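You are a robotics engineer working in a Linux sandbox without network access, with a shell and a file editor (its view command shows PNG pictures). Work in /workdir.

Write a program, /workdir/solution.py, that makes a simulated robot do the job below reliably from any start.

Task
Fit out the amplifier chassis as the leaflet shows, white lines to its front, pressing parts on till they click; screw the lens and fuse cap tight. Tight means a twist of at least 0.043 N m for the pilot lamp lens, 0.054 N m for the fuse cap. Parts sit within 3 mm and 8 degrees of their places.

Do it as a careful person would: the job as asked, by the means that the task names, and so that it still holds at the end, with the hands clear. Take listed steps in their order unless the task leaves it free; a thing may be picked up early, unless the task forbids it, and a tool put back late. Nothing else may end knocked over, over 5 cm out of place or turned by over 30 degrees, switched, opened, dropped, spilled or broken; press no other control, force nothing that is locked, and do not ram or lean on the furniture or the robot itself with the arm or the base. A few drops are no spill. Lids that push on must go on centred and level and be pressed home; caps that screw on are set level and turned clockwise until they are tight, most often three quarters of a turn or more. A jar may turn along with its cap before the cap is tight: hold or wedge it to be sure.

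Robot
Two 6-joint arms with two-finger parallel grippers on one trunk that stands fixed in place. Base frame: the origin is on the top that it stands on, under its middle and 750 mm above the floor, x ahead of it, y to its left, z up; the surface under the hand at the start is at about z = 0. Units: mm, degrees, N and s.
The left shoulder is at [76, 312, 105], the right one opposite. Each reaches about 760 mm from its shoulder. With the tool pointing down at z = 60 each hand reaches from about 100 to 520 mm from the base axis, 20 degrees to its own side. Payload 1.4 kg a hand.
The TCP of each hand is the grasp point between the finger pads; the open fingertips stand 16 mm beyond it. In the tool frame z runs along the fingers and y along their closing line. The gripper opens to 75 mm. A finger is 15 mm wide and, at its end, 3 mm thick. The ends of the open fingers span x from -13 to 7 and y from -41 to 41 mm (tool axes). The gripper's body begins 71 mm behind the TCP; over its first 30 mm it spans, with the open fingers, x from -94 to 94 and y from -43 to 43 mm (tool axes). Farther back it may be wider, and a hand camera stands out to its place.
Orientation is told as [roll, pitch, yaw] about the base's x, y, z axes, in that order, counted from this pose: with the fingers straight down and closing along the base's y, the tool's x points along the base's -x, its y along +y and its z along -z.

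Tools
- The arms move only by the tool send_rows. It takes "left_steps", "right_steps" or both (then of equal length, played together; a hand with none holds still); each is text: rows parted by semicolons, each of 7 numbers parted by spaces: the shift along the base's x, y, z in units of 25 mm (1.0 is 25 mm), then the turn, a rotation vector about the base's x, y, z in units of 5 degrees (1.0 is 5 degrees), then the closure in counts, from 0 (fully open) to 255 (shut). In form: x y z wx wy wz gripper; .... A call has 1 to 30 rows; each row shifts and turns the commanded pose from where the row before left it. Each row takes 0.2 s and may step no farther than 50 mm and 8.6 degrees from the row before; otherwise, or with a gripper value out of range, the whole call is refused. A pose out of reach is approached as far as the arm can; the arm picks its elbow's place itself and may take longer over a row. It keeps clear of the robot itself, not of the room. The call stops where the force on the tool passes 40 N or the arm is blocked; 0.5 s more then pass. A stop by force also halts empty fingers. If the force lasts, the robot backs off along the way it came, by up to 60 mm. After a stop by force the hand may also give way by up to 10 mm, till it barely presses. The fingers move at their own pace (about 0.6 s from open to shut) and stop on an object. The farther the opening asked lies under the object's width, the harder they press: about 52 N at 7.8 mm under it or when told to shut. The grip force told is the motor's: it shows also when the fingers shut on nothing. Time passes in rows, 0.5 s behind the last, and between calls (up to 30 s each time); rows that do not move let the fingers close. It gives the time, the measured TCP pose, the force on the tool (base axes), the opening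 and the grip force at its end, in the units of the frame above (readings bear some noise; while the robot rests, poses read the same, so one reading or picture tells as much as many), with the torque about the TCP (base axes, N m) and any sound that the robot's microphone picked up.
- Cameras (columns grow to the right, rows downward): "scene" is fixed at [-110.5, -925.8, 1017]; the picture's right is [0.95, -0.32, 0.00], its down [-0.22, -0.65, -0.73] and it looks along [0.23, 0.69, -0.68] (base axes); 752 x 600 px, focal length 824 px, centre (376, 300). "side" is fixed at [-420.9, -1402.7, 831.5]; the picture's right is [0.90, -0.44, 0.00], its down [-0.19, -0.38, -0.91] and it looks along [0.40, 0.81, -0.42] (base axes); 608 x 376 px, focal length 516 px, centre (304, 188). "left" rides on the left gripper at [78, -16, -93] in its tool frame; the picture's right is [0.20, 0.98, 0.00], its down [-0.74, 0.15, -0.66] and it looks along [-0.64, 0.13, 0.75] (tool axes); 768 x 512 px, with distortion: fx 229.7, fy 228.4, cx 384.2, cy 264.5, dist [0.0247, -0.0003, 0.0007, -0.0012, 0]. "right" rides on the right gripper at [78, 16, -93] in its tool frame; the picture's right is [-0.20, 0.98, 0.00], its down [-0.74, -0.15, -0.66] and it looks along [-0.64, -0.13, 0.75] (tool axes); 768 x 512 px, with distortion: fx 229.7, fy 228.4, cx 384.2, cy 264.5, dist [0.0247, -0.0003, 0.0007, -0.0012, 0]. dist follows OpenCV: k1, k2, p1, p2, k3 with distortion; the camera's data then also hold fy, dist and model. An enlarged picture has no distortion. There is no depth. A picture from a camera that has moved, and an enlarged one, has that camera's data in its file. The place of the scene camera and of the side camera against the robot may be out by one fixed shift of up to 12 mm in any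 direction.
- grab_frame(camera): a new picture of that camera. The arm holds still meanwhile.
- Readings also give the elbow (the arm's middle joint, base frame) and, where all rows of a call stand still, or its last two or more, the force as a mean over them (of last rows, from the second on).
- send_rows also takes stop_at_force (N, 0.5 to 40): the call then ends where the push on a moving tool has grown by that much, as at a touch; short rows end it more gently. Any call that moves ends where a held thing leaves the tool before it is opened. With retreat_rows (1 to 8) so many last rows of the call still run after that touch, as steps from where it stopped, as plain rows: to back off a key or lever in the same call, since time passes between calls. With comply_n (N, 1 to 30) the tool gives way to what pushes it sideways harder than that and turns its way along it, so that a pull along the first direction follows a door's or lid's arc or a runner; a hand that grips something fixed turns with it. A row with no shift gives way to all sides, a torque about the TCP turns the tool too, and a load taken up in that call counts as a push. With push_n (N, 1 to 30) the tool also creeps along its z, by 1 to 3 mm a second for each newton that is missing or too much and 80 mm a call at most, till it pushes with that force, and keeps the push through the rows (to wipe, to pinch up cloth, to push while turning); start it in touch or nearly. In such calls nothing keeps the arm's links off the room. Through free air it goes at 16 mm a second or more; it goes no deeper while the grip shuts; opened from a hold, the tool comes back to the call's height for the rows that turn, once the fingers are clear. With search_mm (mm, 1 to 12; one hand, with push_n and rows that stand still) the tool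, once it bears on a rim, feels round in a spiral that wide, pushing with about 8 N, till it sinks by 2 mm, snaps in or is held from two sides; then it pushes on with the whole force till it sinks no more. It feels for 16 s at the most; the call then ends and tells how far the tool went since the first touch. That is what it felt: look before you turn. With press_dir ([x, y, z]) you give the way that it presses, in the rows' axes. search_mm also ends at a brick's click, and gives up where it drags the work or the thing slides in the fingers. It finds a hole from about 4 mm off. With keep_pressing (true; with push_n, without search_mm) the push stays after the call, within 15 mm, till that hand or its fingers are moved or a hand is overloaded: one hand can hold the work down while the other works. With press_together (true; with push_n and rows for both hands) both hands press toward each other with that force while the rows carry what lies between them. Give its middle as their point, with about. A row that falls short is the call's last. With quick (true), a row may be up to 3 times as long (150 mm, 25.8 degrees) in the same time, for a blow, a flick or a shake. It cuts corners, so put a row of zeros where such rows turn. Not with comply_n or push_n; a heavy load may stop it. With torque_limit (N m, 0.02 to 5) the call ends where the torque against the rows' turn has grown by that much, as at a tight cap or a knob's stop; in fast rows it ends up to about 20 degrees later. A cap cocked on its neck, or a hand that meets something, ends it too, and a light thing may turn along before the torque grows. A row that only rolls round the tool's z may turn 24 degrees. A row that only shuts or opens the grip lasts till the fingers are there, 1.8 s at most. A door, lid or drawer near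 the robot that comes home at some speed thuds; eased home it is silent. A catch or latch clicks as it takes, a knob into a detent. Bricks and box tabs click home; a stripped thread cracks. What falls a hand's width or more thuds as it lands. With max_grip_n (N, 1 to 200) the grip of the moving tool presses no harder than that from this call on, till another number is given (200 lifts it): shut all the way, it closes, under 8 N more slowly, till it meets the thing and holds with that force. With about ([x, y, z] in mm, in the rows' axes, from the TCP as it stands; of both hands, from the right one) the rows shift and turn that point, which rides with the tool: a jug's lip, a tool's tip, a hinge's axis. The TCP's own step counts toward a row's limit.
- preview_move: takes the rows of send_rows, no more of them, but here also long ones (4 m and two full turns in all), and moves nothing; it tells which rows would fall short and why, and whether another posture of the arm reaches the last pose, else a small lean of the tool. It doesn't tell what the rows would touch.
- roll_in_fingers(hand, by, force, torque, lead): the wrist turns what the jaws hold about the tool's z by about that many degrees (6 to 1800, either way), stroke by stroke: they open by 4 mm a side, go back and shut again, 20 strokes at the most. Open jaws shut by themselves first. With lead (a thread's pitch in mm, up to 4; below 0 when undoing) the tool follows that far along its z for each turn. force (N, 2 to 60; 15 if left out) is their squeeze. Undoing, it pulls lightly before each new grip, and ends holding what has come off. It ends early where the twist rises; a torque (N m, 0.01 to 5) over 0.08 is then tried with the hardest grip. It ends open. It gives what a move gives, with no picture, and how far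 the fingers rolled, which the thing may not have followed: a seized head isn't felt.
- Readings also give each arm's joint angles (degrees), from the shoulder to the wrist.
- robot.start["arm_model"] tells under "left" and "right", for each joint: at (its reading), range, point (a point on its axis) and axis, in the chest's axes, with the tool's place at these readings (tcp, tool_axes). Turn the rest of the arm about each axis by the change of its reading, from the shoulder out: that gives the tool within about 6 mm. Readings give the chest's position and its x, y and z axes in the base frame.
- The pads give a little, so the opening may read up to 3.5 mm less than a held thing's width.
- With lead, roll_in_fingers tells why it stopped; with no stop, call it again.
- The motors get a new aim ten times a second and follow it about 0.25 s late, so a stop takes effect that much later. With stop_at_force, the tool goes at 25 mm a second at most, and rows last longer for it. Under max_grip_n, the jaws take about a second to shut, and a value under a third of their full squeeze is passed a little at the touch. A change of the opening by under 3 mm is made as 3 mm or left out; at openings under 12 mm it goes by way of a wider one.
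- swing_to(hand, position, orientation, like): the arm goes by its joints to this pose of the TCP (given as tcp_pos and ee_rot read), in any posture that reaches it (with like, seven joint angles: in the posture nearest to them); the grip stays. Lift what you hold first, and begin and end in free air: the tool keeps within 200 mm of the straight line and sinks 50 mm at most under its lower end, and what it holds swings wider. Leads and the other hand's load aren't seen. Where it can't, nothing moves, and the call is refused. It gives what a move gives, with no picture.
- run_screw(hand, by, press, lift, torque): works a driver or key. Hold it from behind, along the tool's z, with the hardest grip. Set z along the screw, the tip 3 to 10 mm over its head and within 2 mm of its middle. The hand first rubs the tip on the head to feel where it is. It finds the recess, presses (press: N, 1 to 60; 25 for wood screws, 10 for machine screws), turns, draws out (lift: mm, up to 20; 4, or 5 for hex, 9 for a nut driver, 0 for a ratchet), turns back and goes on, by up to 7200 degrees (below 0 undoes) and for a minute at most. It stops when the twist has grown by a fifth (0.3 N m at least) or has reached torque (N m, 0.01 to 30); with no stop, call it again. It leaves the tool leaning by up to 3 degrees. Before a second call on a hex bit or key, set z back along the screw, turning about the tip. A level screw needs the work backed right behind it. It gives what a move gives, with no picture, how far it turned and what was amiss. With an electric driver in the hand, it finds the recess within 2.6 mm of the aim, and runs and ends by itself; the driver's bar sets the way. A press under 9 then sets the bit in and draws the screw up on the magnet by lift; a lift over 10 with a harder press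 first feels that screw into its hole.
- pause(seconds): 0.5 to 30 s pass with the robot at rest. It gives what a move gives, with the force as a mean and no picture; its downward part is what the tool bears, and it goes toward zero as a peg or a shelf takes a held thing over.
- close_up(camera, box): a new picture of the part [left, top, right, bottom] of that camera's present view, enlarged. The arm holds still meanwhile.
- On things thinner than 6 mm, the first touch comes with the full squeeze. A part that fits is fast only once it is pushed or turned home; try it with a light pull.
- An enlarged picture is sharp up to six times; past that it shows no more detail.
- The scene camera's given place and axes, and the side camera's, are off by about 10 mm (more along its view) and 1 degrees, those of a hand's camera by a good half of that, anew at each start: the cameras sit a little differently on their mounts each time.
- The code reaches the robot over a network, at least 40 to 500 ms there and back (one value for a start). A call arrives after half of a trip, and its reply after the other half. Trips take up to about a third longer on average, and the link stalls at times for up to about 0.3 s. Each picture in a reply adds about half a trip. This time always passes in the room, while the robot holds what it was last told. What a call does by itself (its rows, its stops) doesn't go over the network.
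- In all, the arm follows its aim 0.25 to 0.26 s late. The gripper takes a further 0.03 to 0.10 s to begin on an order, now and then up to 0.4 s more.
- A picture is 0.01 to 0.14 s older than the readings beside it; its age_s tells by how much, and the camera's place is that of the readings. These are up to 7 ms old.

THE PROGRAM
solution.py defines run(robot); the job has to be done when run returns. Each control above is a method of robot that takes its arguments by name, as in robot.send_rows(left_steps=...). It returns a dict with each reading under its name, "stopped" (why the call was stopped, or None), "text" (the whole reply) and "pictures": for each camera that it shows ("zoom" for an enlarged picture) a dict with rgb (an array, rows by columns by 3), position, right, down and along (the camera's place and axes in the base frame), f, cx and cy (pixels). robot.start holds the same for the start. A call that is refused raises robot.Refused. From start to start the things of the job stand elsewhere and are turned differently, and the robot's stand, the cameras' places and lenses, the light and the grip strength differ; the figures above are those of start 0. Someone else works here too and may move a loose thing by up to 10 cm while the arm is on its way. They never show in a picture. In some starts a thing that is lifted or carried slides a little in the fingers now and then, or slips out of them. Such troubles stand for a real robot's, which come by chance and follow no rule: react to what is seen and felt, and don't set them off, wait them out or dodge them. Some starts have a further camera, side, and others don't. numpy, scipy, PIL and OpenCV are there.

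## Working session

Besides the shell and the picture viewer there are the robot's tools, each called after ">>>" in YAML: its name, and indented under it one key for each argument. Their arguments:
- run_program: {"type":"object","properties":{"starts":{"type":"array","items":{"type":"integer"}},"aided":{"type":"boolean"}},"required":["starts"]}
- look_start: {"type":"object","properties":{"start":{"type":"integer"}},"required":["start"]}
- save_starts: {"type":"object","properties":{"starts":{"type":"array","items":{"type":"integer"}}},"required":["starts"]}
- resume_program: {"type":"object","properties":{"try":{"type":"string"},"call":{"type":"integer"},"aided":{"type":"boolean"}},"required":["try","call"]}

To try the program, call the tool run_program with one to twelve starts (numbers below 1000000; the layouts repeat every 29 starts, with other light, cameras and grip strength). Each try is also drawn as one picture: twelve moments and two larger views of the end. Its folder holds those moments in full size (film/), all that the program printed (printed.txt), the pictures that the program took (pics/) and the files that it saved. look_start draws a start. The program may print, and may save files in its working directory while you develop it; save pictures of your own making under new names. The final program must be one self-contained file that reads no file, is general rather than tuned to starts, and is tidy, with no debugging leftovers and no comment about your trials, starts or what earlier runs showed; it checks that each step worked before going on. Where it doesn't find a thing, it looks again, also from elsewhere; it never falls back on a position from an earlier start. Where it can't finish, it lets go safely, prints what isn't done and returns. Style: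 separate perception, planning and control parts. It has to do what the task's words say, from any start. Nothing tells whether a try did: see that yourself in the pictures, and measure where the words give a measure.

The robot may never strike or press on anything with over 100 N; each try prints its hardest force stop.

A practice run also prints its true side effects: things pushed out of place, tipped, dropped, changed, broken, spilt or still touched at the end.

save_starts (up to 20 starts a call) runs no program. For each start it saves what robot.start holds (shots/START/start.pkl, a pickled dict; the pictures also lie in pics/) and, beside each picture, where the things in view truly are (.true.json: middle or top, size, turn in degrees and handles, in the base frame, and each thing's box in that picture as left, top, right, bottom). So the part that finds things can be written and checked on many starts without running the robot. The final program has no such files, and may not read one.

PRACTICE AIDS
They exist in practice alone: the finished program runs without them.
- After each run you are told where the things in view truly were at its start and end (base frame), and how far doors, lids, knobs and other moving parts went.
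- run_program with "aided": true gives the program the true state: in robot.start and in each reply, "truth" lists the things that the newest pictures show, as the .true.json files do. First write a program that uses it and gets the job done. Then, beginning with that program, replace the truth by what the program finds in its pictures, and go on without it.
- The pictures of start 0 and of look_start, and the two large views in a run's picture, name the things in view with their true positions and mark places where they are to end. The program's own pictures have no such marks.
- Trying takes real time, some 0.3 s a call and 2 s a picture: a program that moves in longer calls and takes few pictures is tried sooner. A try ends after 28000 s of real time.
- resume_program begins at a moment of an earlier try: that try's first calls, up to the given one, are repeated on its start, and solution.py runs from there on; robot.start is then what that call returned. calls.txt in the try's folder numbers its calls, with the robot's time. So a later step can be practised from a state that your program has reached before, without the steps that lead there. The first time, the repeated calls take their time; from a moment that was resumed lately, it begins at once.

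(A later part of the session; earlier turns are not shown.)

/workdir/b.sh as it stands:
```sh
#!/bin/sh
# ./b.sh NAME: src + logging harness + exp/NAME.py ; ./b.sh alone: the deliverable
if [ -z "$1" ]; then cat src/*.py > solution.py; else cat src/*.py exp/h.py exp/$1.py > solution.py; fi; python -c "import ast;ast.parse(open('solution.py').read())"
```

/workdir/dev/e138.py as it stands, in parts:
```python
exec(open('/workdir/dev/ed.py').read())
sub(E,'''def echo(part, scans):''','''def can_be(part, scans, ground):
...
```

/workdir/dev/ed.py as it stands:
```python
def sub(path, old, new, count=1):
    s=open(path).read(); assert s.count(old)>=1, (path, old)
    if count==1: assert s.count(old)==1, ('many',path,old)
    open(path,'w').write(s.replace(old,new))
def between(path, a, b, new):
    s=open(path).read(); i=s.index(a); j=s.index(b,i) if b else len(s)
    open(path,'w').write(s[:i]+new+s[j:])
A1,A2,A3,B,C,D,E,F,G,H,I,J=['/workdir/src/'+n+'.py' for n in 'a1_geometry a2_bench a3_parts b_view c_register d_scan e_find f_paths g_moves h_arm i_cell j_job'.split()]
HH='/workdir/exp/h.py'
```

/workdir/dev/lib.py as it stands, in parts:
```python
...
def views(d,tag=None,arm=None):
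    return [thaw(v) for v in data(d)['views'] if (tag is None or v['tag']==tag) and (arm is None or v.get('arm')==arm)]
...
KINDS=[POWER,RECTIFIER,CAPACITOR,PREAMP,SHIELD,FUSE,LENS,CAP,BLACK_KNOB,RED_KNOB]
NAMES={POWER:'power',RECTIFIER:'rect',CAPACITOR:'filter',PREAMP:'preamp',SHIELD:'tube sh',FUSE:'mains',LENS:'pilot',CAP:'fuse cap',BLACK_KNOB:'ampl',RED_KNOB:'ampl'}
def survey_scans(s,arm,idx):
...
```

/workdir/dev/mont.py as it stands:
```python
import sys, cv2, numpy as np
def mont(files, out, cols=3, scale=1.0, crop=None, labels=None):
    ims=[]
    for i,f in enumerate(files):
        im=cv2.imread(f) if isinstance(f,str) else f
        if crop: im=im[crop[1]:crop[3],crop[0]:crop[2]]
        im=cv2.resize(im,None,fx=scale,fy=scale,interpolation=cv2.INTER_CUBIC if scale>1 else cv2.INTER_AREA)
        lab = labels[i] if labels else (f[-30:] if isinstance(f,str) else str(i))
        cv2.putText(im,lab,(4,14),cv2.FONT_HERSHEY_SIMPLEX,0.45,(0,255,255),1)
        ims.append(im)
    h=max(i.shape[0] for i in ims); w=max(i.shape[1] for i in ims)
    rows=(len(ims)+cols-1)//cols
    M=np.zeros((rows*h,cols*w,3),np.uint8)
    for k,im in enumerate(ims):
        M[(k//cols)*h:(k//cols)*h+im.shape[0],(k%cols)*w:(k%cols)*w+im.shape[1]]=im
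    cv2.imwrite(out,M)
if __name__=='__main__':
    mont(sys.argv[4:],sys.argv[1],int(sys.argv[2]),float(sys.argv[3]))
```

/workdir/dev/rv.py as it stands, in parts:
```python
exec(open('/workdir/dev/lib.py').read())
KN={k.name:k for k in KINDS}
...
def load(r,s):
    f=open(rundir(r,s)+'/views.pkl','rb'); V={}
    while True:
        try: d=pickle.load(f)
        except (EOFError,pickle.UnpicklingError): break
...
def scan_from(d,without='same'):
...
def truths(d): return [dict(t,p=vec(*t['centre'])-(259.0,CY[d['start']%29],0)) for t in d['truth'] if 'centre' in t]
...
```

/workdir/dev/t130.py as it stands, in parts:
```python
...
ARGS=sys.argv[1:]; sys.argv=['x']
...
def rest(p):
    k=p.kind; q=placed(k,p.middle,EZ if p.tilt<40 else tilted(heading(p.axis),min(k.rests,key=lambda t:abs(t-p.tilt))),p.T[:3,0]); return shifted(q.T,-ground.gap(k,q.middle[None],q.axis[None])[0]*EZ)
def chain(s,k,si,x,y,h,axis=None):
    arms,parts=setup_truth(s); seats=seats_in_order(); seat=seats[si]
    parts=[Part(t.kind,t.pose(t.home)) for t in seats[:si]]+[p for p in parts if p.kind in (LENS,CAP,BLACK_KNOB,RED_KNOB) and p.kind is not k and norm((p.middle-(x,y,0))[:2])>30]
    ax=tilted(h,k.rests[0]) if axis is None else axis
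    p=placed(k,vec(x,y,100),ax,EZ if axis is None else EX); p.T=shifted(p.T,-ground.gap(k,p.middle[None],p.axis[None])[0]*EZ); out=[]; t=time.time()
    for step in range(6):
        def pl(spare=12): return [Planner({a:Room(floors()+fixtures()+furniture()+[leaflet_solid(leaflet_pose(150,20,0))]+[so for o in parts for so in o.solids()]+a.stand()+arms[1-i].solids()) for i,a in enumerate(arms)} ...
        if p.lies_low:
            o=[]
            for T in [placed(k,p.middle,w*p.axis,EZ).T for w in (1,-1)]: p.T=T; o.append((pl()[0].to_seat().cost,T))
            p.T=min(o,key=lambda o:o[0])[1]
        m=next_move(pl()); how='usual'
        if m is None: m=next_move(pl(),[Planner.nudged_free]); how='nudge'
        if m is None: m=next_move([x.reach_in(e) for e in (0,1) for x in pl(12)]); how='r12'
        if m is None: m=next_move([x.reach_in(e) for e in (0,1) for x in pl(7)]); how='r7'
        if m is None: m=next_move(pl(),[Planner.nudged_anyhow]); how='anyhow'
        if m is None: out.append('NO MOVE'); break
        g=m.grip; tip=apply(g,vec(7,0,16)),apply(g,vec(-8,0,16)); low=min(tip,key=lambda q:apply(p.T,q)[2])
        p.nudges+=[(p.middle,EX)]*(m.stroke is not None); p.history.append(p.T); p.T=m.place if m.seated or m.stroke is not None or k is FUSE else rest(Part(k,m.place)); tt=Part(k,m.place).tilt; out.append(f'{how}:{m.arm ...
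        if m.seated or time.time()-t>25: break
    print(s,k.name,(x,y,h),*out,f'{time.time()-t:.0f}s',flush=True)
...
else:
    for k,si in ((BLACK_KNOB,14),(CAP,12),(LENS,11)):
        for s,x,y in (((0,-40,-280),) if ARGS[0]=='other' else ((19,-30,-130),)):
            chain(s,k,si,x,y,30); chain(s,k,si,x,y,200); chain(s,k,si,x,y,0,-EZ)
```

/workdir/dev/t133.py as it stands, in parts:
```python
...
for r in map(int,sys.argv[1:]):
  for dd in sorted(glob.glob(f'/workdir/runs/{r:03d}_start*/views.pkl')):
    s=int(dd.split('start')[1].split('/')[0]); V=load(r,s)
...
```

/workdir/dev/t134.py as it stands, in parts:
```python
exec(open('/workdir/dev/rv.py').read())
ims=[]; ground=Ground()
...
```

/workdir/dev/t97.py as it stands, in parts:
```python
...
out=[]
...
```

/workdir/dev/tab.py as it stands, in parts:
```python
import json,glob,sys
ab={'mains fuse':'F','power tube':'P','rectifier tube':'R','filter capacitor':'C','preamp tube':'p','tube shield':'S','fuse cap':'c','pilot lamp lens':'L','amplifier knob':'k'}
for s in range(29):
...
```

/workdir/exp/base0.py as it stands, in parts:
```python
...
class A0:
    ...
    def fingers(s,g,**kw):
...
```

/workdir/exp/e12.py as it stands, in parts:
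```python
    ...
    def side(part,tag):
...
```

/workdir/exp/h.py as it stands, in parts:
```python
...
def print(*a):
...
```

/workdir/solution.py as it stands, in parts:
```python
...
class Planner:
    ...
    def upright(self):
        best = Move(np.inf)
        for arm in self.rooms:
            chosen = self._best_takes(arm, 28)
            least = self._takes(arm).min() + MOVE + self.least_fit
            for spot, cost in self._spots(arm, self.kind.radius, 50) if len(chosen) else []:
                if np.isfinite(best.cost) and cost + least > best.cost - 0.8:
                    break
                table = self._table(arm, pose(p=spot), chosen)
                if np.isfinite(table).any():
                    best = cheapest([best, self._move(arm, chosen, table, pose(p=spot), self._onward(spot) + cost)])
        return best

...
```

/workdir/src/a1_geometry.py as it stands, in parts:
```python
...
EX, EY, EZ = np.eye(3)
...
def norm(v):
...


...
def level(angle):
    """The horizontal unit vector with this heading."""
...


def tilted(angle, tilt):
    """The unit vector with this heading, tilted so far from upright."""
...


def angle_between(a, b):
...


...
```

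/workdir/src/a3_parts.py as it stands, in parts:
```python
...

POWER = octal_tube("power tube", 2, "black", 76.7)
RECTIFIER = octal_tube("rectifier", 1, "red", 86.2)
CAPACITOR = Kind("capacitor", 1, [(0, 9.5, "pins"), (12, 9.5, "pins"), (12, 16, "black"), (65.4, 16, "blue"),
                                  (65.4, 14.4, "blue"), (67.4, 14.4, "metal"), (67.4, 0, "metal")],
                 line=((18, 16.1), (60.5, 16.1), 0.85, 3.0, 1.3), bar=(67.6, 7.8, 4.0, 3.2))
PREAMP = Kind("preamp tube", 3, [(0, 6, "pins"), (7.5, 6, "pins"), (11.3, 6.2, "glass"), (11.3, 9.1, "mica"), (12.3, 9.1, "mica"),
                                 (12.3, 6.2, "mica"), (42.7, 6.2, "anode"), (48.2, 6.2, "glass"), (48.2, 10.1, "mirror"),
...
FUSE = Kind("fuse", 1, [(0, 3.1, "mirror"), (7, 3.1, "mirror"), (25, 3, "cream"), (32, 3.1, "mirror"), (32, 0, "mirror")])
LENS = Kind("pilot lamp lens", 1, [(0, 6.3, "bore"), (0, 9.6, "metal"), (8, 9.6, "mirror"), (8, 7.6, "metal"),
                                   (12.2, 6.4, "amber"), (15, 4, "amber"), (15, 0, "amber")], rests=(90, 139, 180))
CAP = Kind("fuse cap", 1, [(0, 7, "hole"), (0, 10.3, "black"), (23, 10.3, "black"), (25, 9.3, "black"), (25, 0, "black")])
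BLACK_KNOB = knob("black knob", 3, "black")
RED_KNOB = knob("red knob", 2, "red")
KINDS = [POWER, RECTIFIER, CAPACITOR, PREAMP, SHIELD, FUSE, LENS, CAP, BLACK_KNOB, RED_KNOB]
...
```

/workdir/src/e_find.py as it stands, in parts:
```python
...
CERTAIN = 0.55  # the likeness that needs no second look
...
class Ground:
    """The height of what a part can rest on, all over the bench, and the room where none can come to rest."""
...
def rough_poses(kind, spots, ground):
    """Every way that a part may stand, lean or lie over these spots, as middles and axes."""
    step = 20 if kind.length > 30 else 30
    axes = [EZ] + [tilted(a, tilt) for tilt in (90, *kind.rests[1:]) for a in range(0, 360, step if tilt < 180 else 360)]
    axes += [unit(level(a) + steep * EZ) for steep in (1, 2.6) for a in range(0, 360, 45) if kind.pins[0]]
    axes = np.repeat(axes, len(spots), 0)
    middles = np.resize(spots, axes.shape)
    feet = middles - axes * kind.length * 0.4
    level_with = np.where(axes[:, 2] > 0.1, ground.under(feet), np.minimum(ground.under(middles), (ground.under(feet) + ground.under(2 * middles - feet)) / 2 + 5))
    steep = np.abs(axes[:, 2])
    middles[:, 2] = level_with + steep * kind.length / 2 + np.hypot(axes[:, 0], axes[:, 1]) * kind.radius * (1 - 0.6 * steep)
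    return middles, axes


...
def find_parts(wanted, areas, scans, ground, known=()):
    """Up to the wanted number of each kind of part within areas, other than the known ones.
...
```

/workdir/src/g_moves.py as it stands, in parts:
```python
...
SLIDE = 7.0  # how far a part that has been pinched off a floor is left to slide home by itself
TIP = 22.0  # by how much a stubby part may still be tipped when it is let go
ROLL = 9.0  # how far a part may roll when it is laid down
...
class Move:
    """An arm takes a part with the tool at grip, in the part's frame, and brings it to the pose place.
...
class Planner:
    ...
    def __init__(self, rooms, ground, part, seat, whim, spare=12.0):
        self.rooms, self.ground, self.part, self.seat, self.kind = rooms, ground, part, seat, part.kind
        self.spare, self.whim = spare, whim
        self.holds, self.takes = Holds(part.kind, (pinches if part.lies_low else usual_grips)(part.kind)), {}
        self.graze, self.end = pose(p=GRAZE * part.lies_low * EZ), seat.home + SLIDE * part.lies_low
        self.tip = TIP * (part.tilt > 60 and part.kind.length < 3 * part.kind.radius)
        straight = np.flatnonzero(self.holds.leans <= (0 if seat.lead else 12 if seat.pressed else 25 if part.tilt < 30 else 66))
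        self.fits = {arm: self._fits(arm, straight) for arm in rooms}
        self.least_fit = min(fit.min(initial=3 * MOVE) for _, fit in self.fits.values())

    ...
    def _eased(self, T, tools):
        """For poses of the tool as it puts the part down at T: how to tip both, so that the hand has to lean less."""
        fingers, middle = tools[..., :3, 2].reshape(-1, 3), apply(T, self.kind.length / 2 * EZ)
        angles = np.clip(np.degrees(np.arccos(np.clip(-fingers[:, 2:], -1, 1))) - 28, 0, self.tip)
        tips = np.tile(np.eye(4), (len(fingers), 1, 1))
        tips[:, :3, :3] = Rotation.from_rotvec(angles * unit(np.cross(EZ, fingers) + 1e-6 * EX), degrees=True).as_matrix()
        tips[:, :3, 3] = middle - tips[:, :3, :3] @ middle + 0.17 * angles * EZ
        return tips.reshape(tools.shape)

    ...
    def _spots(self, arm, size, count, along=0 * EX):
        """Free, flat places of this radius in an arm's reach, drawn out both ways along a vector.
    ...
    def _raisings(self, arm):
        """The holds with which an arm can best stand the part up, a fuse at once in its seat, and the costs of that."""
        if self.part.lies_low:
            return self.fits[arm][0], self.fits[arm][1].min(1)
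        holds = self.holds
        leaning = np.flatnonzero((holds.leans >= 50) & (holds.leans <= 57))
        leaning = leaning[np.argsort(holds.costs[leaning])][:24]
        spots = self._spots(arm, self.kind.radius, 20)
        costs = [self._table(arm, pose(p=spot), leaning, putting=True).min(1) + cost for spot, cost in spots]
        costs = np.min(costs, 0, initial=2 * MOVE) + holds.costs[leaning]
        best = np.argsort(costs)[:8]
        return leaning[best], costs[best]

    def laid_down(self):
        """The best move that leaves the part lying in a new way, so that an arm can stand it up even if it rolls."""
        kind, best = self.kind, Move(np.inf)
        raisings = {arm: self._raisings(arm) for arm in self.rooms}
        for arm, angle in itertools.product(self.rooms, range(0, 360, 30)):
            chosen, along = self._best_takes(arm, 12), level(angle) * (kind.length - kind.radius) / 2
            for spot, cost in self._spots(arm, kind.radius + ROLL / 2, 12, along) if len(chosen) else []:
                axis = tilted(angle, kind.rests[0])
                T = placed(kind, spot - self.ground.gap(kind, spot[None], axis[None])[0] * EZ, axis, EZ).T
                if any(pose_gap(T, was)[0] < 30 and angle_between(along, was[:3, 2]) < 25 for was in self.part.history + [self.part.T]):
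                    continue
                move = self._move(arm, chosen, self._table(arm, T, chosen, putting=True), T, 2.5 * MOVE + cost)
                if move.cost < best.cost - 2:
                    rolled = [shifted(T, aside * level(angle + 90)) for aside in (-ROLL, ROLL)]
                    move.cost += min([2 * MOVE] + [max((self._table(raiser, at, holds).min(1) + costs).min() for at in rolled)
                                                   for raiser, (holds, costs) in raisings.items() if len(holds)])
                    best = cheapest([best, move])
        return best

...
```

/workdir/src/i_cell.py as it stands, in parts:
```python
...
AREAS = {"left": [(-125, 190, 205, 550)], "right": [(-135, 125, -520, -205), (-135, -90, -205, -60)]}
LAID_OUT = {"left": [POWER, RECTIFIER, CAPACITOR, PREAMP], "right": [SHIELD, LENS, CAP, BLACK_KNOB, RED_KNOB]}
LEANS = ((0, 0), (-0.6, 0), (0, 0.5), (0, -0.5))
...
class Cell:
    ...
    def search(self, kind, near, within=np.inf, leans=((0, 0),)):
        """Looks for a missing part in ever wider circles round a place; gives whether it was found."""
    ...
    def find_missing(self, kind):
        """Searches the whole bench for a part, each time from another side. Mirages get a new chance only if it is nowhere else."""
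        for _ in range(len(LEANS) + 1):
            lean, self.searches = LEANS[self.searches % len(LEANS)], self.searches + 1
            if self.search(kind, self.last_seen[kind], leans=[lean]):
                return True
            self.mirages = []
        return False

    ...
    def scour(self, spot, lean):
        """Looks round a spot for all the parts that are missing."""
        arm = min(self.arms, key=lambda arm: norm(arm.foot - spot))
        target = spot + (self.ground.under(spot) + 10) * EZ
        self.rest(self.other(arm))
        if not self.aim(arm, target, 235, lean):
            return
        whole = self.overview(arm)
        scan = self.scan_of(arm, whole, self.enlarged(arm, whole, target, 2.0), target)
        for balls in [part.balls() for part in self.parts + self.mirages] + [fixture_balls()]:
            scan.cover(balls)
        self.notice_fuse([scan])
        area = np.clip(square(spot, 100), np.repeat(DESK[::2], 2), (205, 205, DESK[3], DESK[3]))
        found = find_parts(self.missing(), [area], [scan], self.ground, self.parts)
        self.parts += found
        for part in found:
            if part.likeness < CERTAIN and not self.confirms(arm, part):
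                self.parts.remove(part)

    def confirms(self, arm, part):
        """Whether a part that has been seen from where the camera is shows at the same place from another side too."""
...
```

```bash
cd /workdir && cat >> dev/t130.py <<'E'
E
python - <<'E'
s=open('/workdir/dev/t130.py').read()
s=s.replace("else:\n    for k,si in","elif ARGS[0]=='lens':\n    TIP=float(ARGS[1])\n    for s,x,y,h in ((0,-40,-280,30),(0,-40,-280,200),(7,-87,-257,120),(19,-30,-130,290),(18,-149,-259,0),(7,20,-330,90)): chain(s,LENS,11,x,y,h,tilted(h,139))\n    chain(0,LENS,11,-40,-280,0,-EZ); chain(19,LENS,11,-30,-130,0,-EZ); chain(19,LENS,11,-40,-280,50)\nelse:\n    for k,si in")
s=s.replace("EZ if p.tilt<40 else","EZ if p.tilt<48 else").replace("key=lambda t:abs(t-p.tilt))","key=lambda t:abs(t-p.tilt-17))")
s=s.replace("EZ if axis is None else EX)","EZ if abs(ax[2])<0.9 else EX)")
open('/workdir/dev/t130.py','w').write(s)
E
(timeout 400 python dev/t130.py lens 22 > /tmp/a.txt 2>&1 & timeout 400 python dev/t130.py lens 40 > /tmp/b.txt 2>&1; wait; cat /tmp/a.txt; echo; cat /tmp/b.txt)
```

```text
0 pilot lamp lens (-40, -280, 30) usual:r48 L135 h12>[ -50 -290   17]t108 usual:r47 L135 h12>[ -50 -290   17]t108 usual:r47 L135 h12>[ -50 -290   17]t108 usual:r47 L135 h12>[ -50 -290   17]t108 usual:r47 L135 h12>[ -50 -290   17]t108 usual:r47 L135 h12>[ -50 -290   17]t108 23s
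0 pilot lamp lens (-40, -280, 200) usual:r49 L135 h13>[ -35 -410   17]t108 usual:r49 L135 h12>[  -5 -425   17]t107 usual:r47 L135 h15>[  -5 -425   17]t107 usual:r47 L135 h15>[  -5 -425   17]t107 usual:r47 L135 h15>[  -5 -425   17]t107 usual:r47 L135 h15>[  -5 -425   17]t107 21s
7 pilot lamp lens (-87, -257, 120) r12:l61 L116 h11>[-20 430  17]t102 usual:l46 L135 h13>[-80 430  17]t107 usual:l46 L135 h13>[-80 415  17]t107 usual:l46 L135 h13>[-50 430  17]t108 usual:l46 L135 h13>[-50 415  17]t108 usual:l46 L135 h13>[-80 430  17]t107 28s
19 pilot lamp lens (-30, -130, 290) usual:r48 L135 h13>[ -20 -395   17]t107 usual:r45 L135 h12>[  10 -410   17]t107 usual:r45 L135 h12>[  10 -395   17]t107 usual:r45 L135 h12>[  10 -395   17]t107 usual:r45 L135 h12>[  10 -395   17]t107 usual:r45 L135 h12>[  10 -395   17]t107 20s
18 pilot lamp lens (-149, -259, 0) usual:l48 L135 h12>[ -35 -245   17]t107 usual:r45 L135 h12>[ -20 -380   17]t108 usual:r45 L135 h12>[ -20 -380   17]t108 usual:r45 L135 h12>[ -20 -380   17]t108 usual:r45 L135 h12>[ -20 -380   17]t108 usual:r45 L135 h12>[ -20 -380   17]t108 18s
7 pilot lamp lens (20, -330, 90) usual:r46 L135 h15>[  55 -425   17]t107 usual:r46 L135 h13>[  55 -425   17]t107 usual:r46 L135 h13>[  55 -425   17]t107 usual:r46 L135 h13>[  55 -425   17]t107 usual:r46 L135 h13>[  55 -425   17]t107 usual:r46 L135 h13>[  55 -425   17]t107 16s
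0 pilot lamp lens (-40, -280, 0) usual:r53 L135 h13>[ -35 -410   17]t108 usual:r49 L135 h12>[  -5 -425   17]t107 usual:r47 L135 h12>[  -5 -425   17]t107 usual:r47 L135 h12>[  -5 -425   17]t107 usual:r47 L135 h12>[  -5 -425   17]t107 usual:r47 L135 h12>[  -5 -425   17]t107 14s
19 pilot lamp lens (-30, -130, 0) usual:r48 L135 h13>[ -20 -395   17]t107 usual:r45 L135 h12>[  10 -410   17]t107 usual:r45 L135 h12>[  10 -395   17]t107 usual:r45 L135 h12>[  10 -395   17]t107 usual:r45 L135 h12>[  10 -395   17]t107 usual:r45 L135 h12>[  10 -395   17]t107 12s
19 pilot lamp lens (-40, -280, 50) usual:r47 L105 h-2>[ -50 -380   19]t90 usual:r37 L66 h14>[-110 -260   17]t22 usual:l21 L0 h2>SEAT 3s

0 pilot lamp lens (-40, -280, 30) usual:r46 L135 h12>[ -35 -410   17]t119 usual:r40 L105 h12>[-20 -80  67]t40 usual:l19 L0 h2>SEAT 5s
0 pilot lamp lens (-40, -280, 200) usual:r45 L135 h13>[  -5 -305   17]t119 usual:r45 L135 h13>[  -5 -305   17]t119 usual:r45 L135 h13>[  -5 -305   17]t119 usual:r45 L135 h13>[  -5 -305   17]t119 usual:r45 L135 h13>[  -5 -305   17]t119 usual:r45 L135 h13>[  -5 -305   17]t119 27s
7 pilot lamp lens (-87, -257, 120) r12:l59 L125 h11>[-20 430  17]t113 usual:l45 L135 h13>[-20 430  17]t119 usual:l41 L105 h12>[-20 -65  67]t40 usual:l19 L0 h2>SEAT 16s
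19 pilot lamp lens (-30, -130, 290) usual:r47 L135 h13>[  25 -395   17]t119 usual:r42 L105 h12>[ -20 -185   67]t40 usual:l21 L0 h2>SEAT 3s
18 pilot lamp lens (-149, -259, 0) usual:l47 L135 h12>[ -35 -245   17]t107 usual:r45 L135 h12>[ -20 -380   17]t108 usual:r41 L105 h12>[ -20 -185   67]t40 usual:l19 L0 h2>SEAT 7s
7 pilot lamp lens (20, -330, 90) usual:r46 L135 h15>[  55 -425   17]t107 usual:r42 L105 h12>[-20 -80  67]t40 usual:l19 L0 h2>SEAT 4s
0 pilot lamp lens (-40, -280, 0) usual:r49 L135 h13>[  -5 -305   17]t119 usual:r45 L135 h13>[  -5 -305   17]t119 usual:r45 L135 h13>[  -5 -305   17]t119 usual:r45 L135 h13>[  -5 -305   17]t119 usual:r45 L135 h13>[  -5 -305   17]t119 usual:r45 L135 h13>[  -5 -305   17]t119 26s
19 pilot lamp lens (-30, -130, 0) usual:r48 L135 h13>[  25 -395   17]t119 usual:r42 L105 h12>[ -20 -185   67]t40 usual:l21 L0 h2>SEAT 5s
19 pilot lamp lens (-40, -280, 50) usual:r42 L105 h-2>[ -20 -185   67]t40 usual:l21 L0 h2>SEAT 1s
```

```bash
cd /workdir && python - <<'E'
exec(open('/workdir/dev/ed.py').read())
sub(A3,'rests=(90, 139, 180))','rests=(139, 90, 180))')
sub(E,'for tilt in (90, *kind.rests[1:]) for a in','for tilt in kind.rests for a in')
sub(G,'TIP = 22.0  # by how much a stubby part may still be tipped when it is let go','TIP = {LENS: 40, CAP: 22, BLACK_KNOB: 22, RED_KNOB: 22}  # by how much a stubby part may still be tipped when it is let go')
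sub(G,'self.tip = TIP * (part.tilt > 60 and part.kind.length < 3 * part.kind.radius)','self.tip = TIP.get(part.kind, 0) * (part.tilt > 60)')
sub(G,'''        angles = np.clip(np.degrees(np.arccos(np.clip(-fingers[:, 2:], -1, 1))) - 28, 0, self.tip)
''','''        most = 0 if self.kind.tumbles and T[2, 2] < 0 else self.tip
        angles = np.clip(np.degrees(np.arccos(np.clip(-fingers[:, 2:], -1, 1))) - 28, 0, most)
''')
sub(G,'''        holds = self.holds
        leaning = np.flatnonzero((holds.leans >= 50) & (holds.leans <= 57))
''','''        holds = self.holds
        leaning = np.flatnonzero(np.isin(holds.leans, (90, 105) if self.kind.tumbles else (50, 57)))
''')
sub(I,'''        for _ in range(len(LEANS) + 1):
            lean, self.searches''','''        if self.search(kind, self.last_seen[kind], 0, LEANS[1:]):
            return True
        for _ in range(len(LEANS) + 1):
            lean, self.searches''')
sub(I,'''        """Searches the whole bench for a part, each time from another side. Mirages get a new chance only if it is nowhere else."""''',
'''        """Looks from all sides where a part was last seen, then searches the whole bench, each time from another side.

        Mirages get a new chance only if it is nowhere else."""''')
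sub(I,'''            if part.likeness < CERTAIN and not self.confirms(arm, part):''','''            if (part.likeness < CERTAIN or part.kind is FUSE) and not self.confirms(arm, part):''')
s=open('/workdir/dev/t130.py').read()
s=s.replace("TIP=float(ARGS[1])","TIP[LENS]=float(ARGS[1])").replace("chain(19,LENS,11,-40,-280,50)","chain(19,LENS,11,-40,-280,50,level(50)); chain(0,LENS,11,-59,-125,50,level(80))")
open('/workdir/dev/t130.py','w').write(s)
E
cat > dev/t135.py <<'E'
# survey regression: find_parts on the saved survey pictures
import sys
SRC=sys.argv[1]
exec(open('/workdir/dev/rv.py').read().replace("exec(open('/workdir/dev/lib.py').read())","exec(open('/workdir/dev/lib.py').read().replace('/workdir/src/','%s/'))"%SRC))
ground=Ground(); NM={'pilot lamp lens':'pilot lamp lens','fuse cap':'fuse cap','shield':'tube shield','black knob':'amplifier knob','red knob':'amplifier knob','power tube':'power tube','rectifier':'rectifier tube','capacitor':'filter capacitor','preamp tube':'preamp tube'}
tot=0; bad=0
for r in map(int,sys.argv[3:]):
  for dd in sorted(glob.glob(f'/workdir/runs/{r:03d}_start*/views.pkl')):
    s=int(dd.split('start')[1].split('/')[0]); V=load(r,s); side=sys.argv[2]
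    ds=[d for d in V.values() if d['tag']=='scan' and d['arm']==side]; ds=[d for d in ds if d['call']==ds[0]['call']]
    T=[t for d in V.values() if d['call']<=ds[0]['call']+3 for t in truths(d)]
    F=find_parts({k:k.count for k in LAID_OUT[side]},AREAS[side],[scan_from(d) for d in ds],ground); out=[]
    for p in F:
        ts=[t for t in T if t['name']==NM[p.kind.name]]; t=min(ts,key=lambda t:norm(t['p']-p.middle),default=None); tot+=1
        if t and (norm(t['p']-p.middle)>5 or abs(t['tilt']-p.tilt)>10): out.append(f"{p.kind.name} e{norm(t['p']-p.middle):.0f} t{p.tilt:.0f}/{t['tilt']}"); bad+=1
    miss=sum(k.count for k in LAID_OUT[side])-len(F)
    if out or miss: print(r,s,len(ds),'missing',miss,out,flush=True)
print('total',tot,'bad',bad)
E
(timeout 400 python dev/t130.py lens 40 > /tmp/a.txt 2>&1 & timeout 400 python dev/t135.py /workdir/src right 33 34 > /tmp/b.txt 2>&1; wait; cat /tmp/a.txt; echo; cat /tmp/b.txt)
```

```text
0 pilot lamp lens (-40, -280, 30) usual:r60 L135 h12>[ -50 -290   17]t139 usual:r59 L135 h12>[ -50 -290   17]t139 usual:r59 L135 h12>[ -50 -290   17]t139 usual:r59 L135 h12>[ -50 -290   17]t139 usual:r59 L135 h12>[ -50 -290   17]t139 usual:r59 L135 h12>[ -50 -290   17]t139 14s
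0 pilot lamp lens (-40, -280, 200) usual:r59 L135 h13>[ -50 -290   17]t139 usual:r59 L135 h13>[ -50 -290   17]t139 usual:r59 L135 h13>[ -50 -290   17]t139 usual:r59 L135 h13>[ -50 -290   17]t139 usual:r59 L135 h13>[ -50 -290   17]t139 usual:r59 L135 h13>[ -50 -290   17]t139 17s
7 pilot lamp lens (-87, -257, 120) r12:l72 L125 h11>[-50 400  17]t139 usual:l60 L135 h12>[-50 400  17]t139 usual:l60 L135 h12>[-50 400  17]t139 usual:l60 L135 h12>[-50 400  17]t139 usual:l60 L135 h12>[-50 400  17]t139 usual:l60 L135 h12>[-50 400  17]t139 19s
19 pilot lamp lens (-30, -130, 290) usual:r61 L135 h13>[ -95 -290   17]t139 usual:r59 L135 h12>[ -95 -290   17]t139 usual:r59 L135 h12>[ -95 -290   17]t139 usual:r59 L135 h12>[ -95 -290   17]t139 usual:r59 L135 h12>[ -95 -290   17]t139 usual:r59 L135 h12>[ -95 -290   17]t139 24s
18 pilot lamp lens (-149, -259, 0) usual:l63 L135 h12>[ -35 -245   17]t139 usual:r60 L135 h13>[ -35 -245   17]t139 usual:r60 L135 h13>[ -35 -245   17]t139 usual:r60 L135 h13>[ -35 -245   17]t139 usual:r60 L135 h13>[ -35 -245   17]t139 usual:r60 L135 h13>[ -35 -245   17]t139 21s
7 pilot lamp lens (20, -330, 90) usual:r60 L135 h15>[  40 -380   17]t139 usual:r59 L135 h12>[  40 -380   17]t139 usual:r59 L135 h12>[  40 -380   17]t139 usual:r59 L135 h12>[  40 -380   17]t139 usual:r59 L135 h12>[  40 -380   17]t139 usual:r59 L135 h12>[  40 -380   17]t139 12s
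0 pilot lamp lens (-40, -280, 0) usual:r63 L135 h13>[ -50 -290   17]t139 usual:r59 L135 h13>[ -50 -290   17]t139 usual:r59 L135 h13>[ -50 -290   17]t139 usual:r59 L135 h13>[ -50 -290   17]t139 usual:r59 L135 h13>[ -50 -290   17]t139 usual:r59 L135 h13>[ -50 -290   17]t139 15s
19 pilot lamp lens (-30, -130, 0) usual:r62 L135 h13>[ -95 -290   17]t139 usual:r59 L135 h12>[ -95 -290   17]t139 usual:r59 L135 h12>[ -95 -290   17]t139 usual:r59 L135 h12>[ -95 -290   17]t139 usual:r59 L135 h12>[ -95 -290   17]t139 usual:r59 L135 h12>[ -95 -290   17]t139 22s
19 pilot lamp lens (-40, -280, 50) usual:r42 L105 h-2>[ -20 -185   67]t40 usual:l21 L0 h2>SEAT 0s
0 pilot lamp lens (-59, -125, 50) usual:l35 L78 h14>[-95 340  17]t40 usual:l19 L0 h2>SEAT 1s

33 279 7 missing 1 []
33 284 7 missing 0 ['red knob e88 t0/0', 'black knob e76 t0/0']
33 291 7 missing 0 ['red knob e59 t0/0']
33 295 7 missing 0 ['red knob e109 t98/0']
33 296 7 missing 0 ['red knob e63 t0/0']
33 305 7 missing 0 ['red knob e64 t0/0']
33 306 7 missing 0 ['black knob e48 t0/0', 'red knob e100 t0/0']
33 307 7 missing 0 ['red knob e92 t0/0']
33 308 7 missing 0 ['red knob e47 t0/0', 'shield e2 t83/100']
33 312 7 missing 0 ['red knob e91 t0/0']
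33 316 7 missing 0 ['red knob e98 t0/0', 'black knob e48 t0/0']
34 348 7 missing 0 ['red knob e91 t98/0']
34 350 7 missing 0 ['red knob e147 t0/0', 'black knob e67 t0/0']
34 351 7 missing 0 ['red knob e65 t0/0']
34 352 7 missing 0 ['red knob e91 t0/0']
34 355 7 missing 0 ['black knob e92 t0/0', 'red knob e80 t0/0']
34 356 7 missing 0 ['red knob e84 t0/0', 'black knob e96 t0/0']
34 358 7 missing 0 ['red knob e133 t0/0', 'black knob e97 t0/0']
34 359 7 missing 0 ['red knob e79 t0/0']
34 360 7 missing 0 ['red knob e106 t0/0', 'black knob e45 t0/0']
34 361 7 missing 0 ['red knob e108 t98/0']
34 362 7 missing 0 ['red knob e71 t0/0']
34 366 7 missing 0 ['red knob e47 t0/0', 'black knob e51 t0/0', 'shield e5 t90/100']
total 239 bad 33
```

```bash
cd /workdir && python - <<'E'
exec(open('/workdir/dev/ed.py').read())
sub(G,'''        spots = self._spots(arm, self.kind.radius, 20)
''','''        spots = self._spots(arm, self.kind.radius, 50 if self.kind.tumbles else 20)
''')
E
(timeout 400 python dev/t130.py lens 40 > /tmp/a.txt 2>&1 & timeout 400 python dev/t135.py /workdir/bak/src_18 right 33 2>&1 | grep -v "missing 0" > /tmp/b.txt; wait; cat /tmp/a.txt; echo; cat /tmp/b.txt)
```

```text
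0 pilot lamp lens (-40, -280, 30) usual:r51 L135 h12>[ -35 -410   17]t139 usual:r40 L105 h12>[-20 -80  67]t40 usual:l19 L0 h2>SEAT 4s
0 pilot lamp lens (-40, -280, 200) usual:r50 L135 h13>[ -50 -290   17]t139 usual:r40 L105 h12>[-20 -80  67]t40 usual:l19 L0 h2>SEAT 5s
7 pilot lamp lens (-87, -257, 120) r12:l62 L124 h11>[-20 430  17]t139 usual:l41 L105 h12>[-20 -65  67]t40 usual:l19 L0 h2>SEAT 14s
19 pilot lamp lens (-30, -130, 290) usual:r51 L135 h13>[ -95 -290   17]t139 usual:r42 L105 h12>[ -20 -185   67]t40 usual:l21 L0 h2>SEAT 4s
18 pilot lamp lens (-149, -259, 0) usual:l63 L135 h12>[ -35 -245   17]t139 usual:r50 L135 h13>[  25 -380   17]t139 usual:r40 L105 h12>[ -20 -185   67]t40 usual:l19 L0 h2>SEAT 9s
7 pilot lamp lens (20, -330, 90) usual:r60 L135 h15>[  40 -380   17]t139 usual:r59 L135 h12>[  40 -380   17]t139 usual:r59 L135 h12>[  40 -380   17]t139 usual:r59 L135 h12>[  40 -380   17]t139 usual:r59 L135 h12>[  40 -380   17]t139 usual:r59 L135 h12>[  40 -380   17]t139 23s
0 pilot lamp lens (-40, -280, 0) usual:r54 L135 h13>[ -50 -290   17]t139 usual:r40 L105 h12>[-20 -80  67]t40 usual:l19 L0 h2>SEAT 5s
19 pilot lamp lens (-30, -130, 0) usual:r51 L135 h13>[ -95 -290   17]t139 usual:r42 L105 h12>[ -20 -185   67]t40 usual:l21 L0 h2>SEAT 5s
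19 pilot lamp lens (-40, -280, 50) usual:r42 L105 h-2>[ -20 -185   67]t40 usual:l21 L0 h2>SEAT 0s
0 pilot lamp lens (-59, -125, 50) usual:l35 L78 h14>[-95 340  17]t40 usual:l19 L0 h2>SEAT 1s

33 279 7 missing 1 []
total 119 bad 14
```

```bash
cd /workdir && python - <<'E'
exec(open('/workdir/dev/ed.py').read())
sub(G,'''50 if self.kind.tumbles else 20)''','''120 if self.kind.tumbles else 20)''')
sub(G,'''self._spots(arm, self.kind.radius, 50) if len(chosen)''','''self._spots(arm, self.kind.radius, 120 if self.kind.tumbles else 50) if len(chosen)''')
E
(timeout 400 python dev/t130.py lens 40 > /tmp/a.txt 2>&1 & (./b.sh; timeout 300 python dev/fake.py 7 2>&1 | tail -4 > /tmp/b.txt; cp bak/solution_v18.py solution.py); wait; cat /tmp/a.txt; echo; cat /tmp/b.txt)
```

```text
0 pilot lamp lens (-40, -280, 30) usual:r51 L135 h12>[ -35 -410   17]t139 usual:r40 L105 h12>[-20 -80  67]t40 usual:l19 L0 h2>SEAT 6s
0 pilot lamp lens (-40, -280, 200) usual:r50 L135 h13>[ -50 -290   17]t139 usual:r40 L105 h12>[-20 -80  67]t40 usual:l19 L0 h2>SEAT 6s
7 pilot lamp lens (-87, -257, 120) r12:l62 L124 h11>[-20 430  17]t139 usual:l41 L105 h12>[-20 -65  67]t40 usual:l19 L0 h2>SEAT 14s
19 pilot lamp lens (-30, -130, 290) usual:r51 L135 h13>[ -95 -290   17]t139 usual:r42 L105 h12>[ -20 -185   67]t40 usual:l21 L0 h2>SEAT 5s
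18 pilot lamp lens (-149, -259, 0) usual:l53 L135 h12>[-95 295  17]t139 usual:l60 L135 h12>[-95 295  17]t139 usual:l60 L135 h12>[-95 295  17]t139 usual:l60 L135 h12>[-95 295  17]t139 usual:l60 L135 h12>[-95 295  17]t139 usual:l60 L135 h12>[-95 295  17]t139 28s
7 pilot lamp lens (20, -330, 90) usual:r60 L135 h15>[  40 -380   17]t139 usual:r59 L135 h12>[  40 -380   17]t139 usual:r59 L135 h12>[  40 -380   17]t139 usual:r59 L135 h12>[  40 -380   17]t139 usual:r59 L135 h12>[  40 -380   17]t139 usual:r59 L135 h12>[  40 -380   17]t139 25s
0 pilot lamp lens (-40, -280, 0) usual:r54 L135 h13>[ -50 -290   17]t139 usual:r40 L105 h12>[-20 -80  67]t40 usual:l19 L0 h2>SEAT 5s
19 pilot lamp lens (-30, -130, 0) usual:r51 L135 h13>[ -95 -290   17]t139 usual:r42 L105 h12>[ -20 -185   67]t40 usual:l21 L0 h2>SEAT 7s
19 pilot lamp lens (-40, -280, 50) usual:r42 L105 h-2>[ -20 -185   67]t40 usual:l21 L0 h2>SEAT 1s
0 pilot lamp lens (-59, -125, 50) usual:l35 L78 h14>[-95 340  17]t40 usual:l19 L0 h2>SEAT 2s

layout 7 t 1134 calls 595 pics 234 cpu 122
```

```bash
cd /workdir && python - <<'E'
exec(open('/workdir/dev/ed.py').read())
sub(G,'''120 if self.kind.tumbles else 20)''','''20)''')
sub(G,'''120 if self.kind.tumbles else 50)''','''50)''')
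sub(G,'np.flatnonzero(np.isin(holds.leans, (90, 105) if self.kind.tumbles else (50, 57)))','np.flatnonzero((holds.leans >= 50) & (holds.leans <= 57))')
sub(A3,'rests=(139, 90, 180))','rests=(90, 139, 180))')
sub(G,'most = 0 if self.kind.tumbles and T[2, 2] < 0 else self.tip','most = 0 if self.kind.tumbles and T[2, 2] < 0.5 else self.tip  # else it would slump back')
E
sed -i 's/if m.seated or time.time()-t>25: break/if m.seated or time.time()-t>25 or step>3: break/' dev/t130.py
timeout 400 python dev/t130.py lens 40
```

```text
0 pilot lamp lens (-40, -280, 30) r12:l67 L129 h10>[-95 400  19]t90 usual:l34 L90 h14>[-65 415  17]t40 usual:l19 L0 h2>SEAT 8s
0 pilot lamp lens (-40, -280, 200) usual:r57 L120 h13>[ -50 -290   19]t90 usual:r38 L90 h14>[-20 -80  67]t40 usual:l19 L0 h2>SEAT 4s
7 pilot lamp lens (-87, -257, 120) r12:l60 L113 h11>[-20 430  19]t90 usual:l34 L90 h14>[-20 415  17]t40 usual:l19 L0 h2>SEAT 8s
19 pilot lamp lens (-30, -130, 290) r12:l63 L135 h9>[ -35 -350   19]t90 usual:r35 L78 h13>[-110 -290   17]t40 usual:l21 L0 h2>SEAT 8s
18 pilot lamp lens (-149, -259, 0) usual:l54 L120 h13>[-95 355  19]t90 usual:l33 L90 h14>[-65 370  17]t40 usual:l19 L0 h2>SEAT 2s
7 pilot lamp lens (20, -330, 90) NO MOVE 12s
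0 pilot lamp lens (-40, -280, 0) NO MOVE 13s
19 pilot lamp lens (-30, -130, 0) usual:r50 L120 h13>[ -50 -365   19]t90 usual:r35 L78 h13>[ -95 -290   17]t40 usual:l21 L0 h2>SEAT 3s
19 pilot lamp lens (-40, -280, 50) usual:r42 L105 h-2>[ -20 -185   67]t40 usual:l21 L0 h2>SEAT 0s
0 pilot lamp lens (-59, -125, 50) usual:l35 L78 h14>[-95 340  17]t40 usual:l19 L0 h2>SEAT 1s
```

```bash
cd /workdir && python - <<'E'
exec(open('/workdir/dev/ed.py').read())
sub(G,'''    def laid_down(self):
        """The best move that leaves the part lying in a new way, so that an arm can stand it up even if it rolls."""
        kind, best = self.kind, Move(np.inf)
''','''    def laid_down(self):
        """The best move that leaves the part lying in a new way, so that an arm can stand it up even if it rolls."""
        move = self._laid_at(self.kind.rests[0])
        return self._laid_at(self.kind.rests[1]) if self.kind.tumbles and np.isinf(move.cost) else move

    def _laid_at(self, tilt):
        kind, best = self.kind, Move(np.inf)
''')
sub(G,'axis = tilted(angle, kind.rests[0])','axis = tilted(angle, tilt)')
sub(G,'angle_between(along, was[:3, 2]) < 25','angle_between(axis, was[:3, 2]) < 25')
E
timeout 400 python dev/t130.py lens 40
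```

```text
0 pilot lamp lens (-40, -280, 30) usual:r60 L135 h12>[ -50 -290   17]t139 usual:r59 L135 h12>[ -50 -290   17]t139 usual:r57 L120 h13>[ -50 -290   19]t90 usual:r38 L90 h14>[-20 -80  67]t40 usual:l19 L0 h2>SEAT 11s
0 pilot lamp lens (-40, -280, 200) usual:r57 L120 h13>[ -50 -290   19]t90 usual:r38 L90 h14>[-20 -80  67]t40 usual:l19 L0 h2>SEAT 3s
7 pilot lamp lens (-87, -257, 120) r12:r62 L114 h16>[  55 -425   19]t90 usual:r38 L90 h-1>[  55 -395   17]t40 usual:r24 L0 h2>SEAT 11s
19 pilot lamp lens (-30, -130, 290) usual:r61 L135 h13>[ -95 -290   17]t139 usual:r46 L105 h13>[ -20 -380   19]t90 usual:r35 L78 h13>[-110 -275   17]t40 usual:l21 L0 h2>SEAT 8s
18 pilot lamp lens (-149, -259, 0) usual:l54 L120 h13>[-95 355  19]t90 usual:l33 L90 h14>[-65 370  17]t40 usual:l19 L0 h2>SEAT 3s
7 pilot lamp lens (20, -330, 90) usual:r60 L135 h15>[  40 -380   17]t139 usual:r60 L135 h12>[  40 -380   17]t139 usual:r46 L105 h13>[  40 -380   19]t90 usual:r38 L78 h14>[  55 -410   17]t40 usual:r24 L0 h2>SEAT 12s
0 pilot lamp lens (-40, -280, 0) usual:r63 L135 h13>[ -50 -290   17]t139 usual:r49 L105 h13>[  10 -350   19]t90 usual:r37 L66 h12>[ -80 -230   17]t38 usual:l21 L0 h2>SEAT 8s
19 pilot lamp lens (-30, -130, 0) usual:r50 L120 h13>[ -50 -365   19]t90 usual:r35 L78 h13>[ -95 -290   17]t40 usual:l21 L0 h2>SEAT 3s
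19 pilot lamp lens (-40, -280, 50) usual:r42 L105 h-2>[ -20 -185   67]t40 usual:l21 L0 h2>SEAT 0s
0 pilot lamp lens (-59, -125, 50) usual:l35 L78 h14>[-95 340  17]t40 usual:l19 L0 h2>SEAT 1s
```

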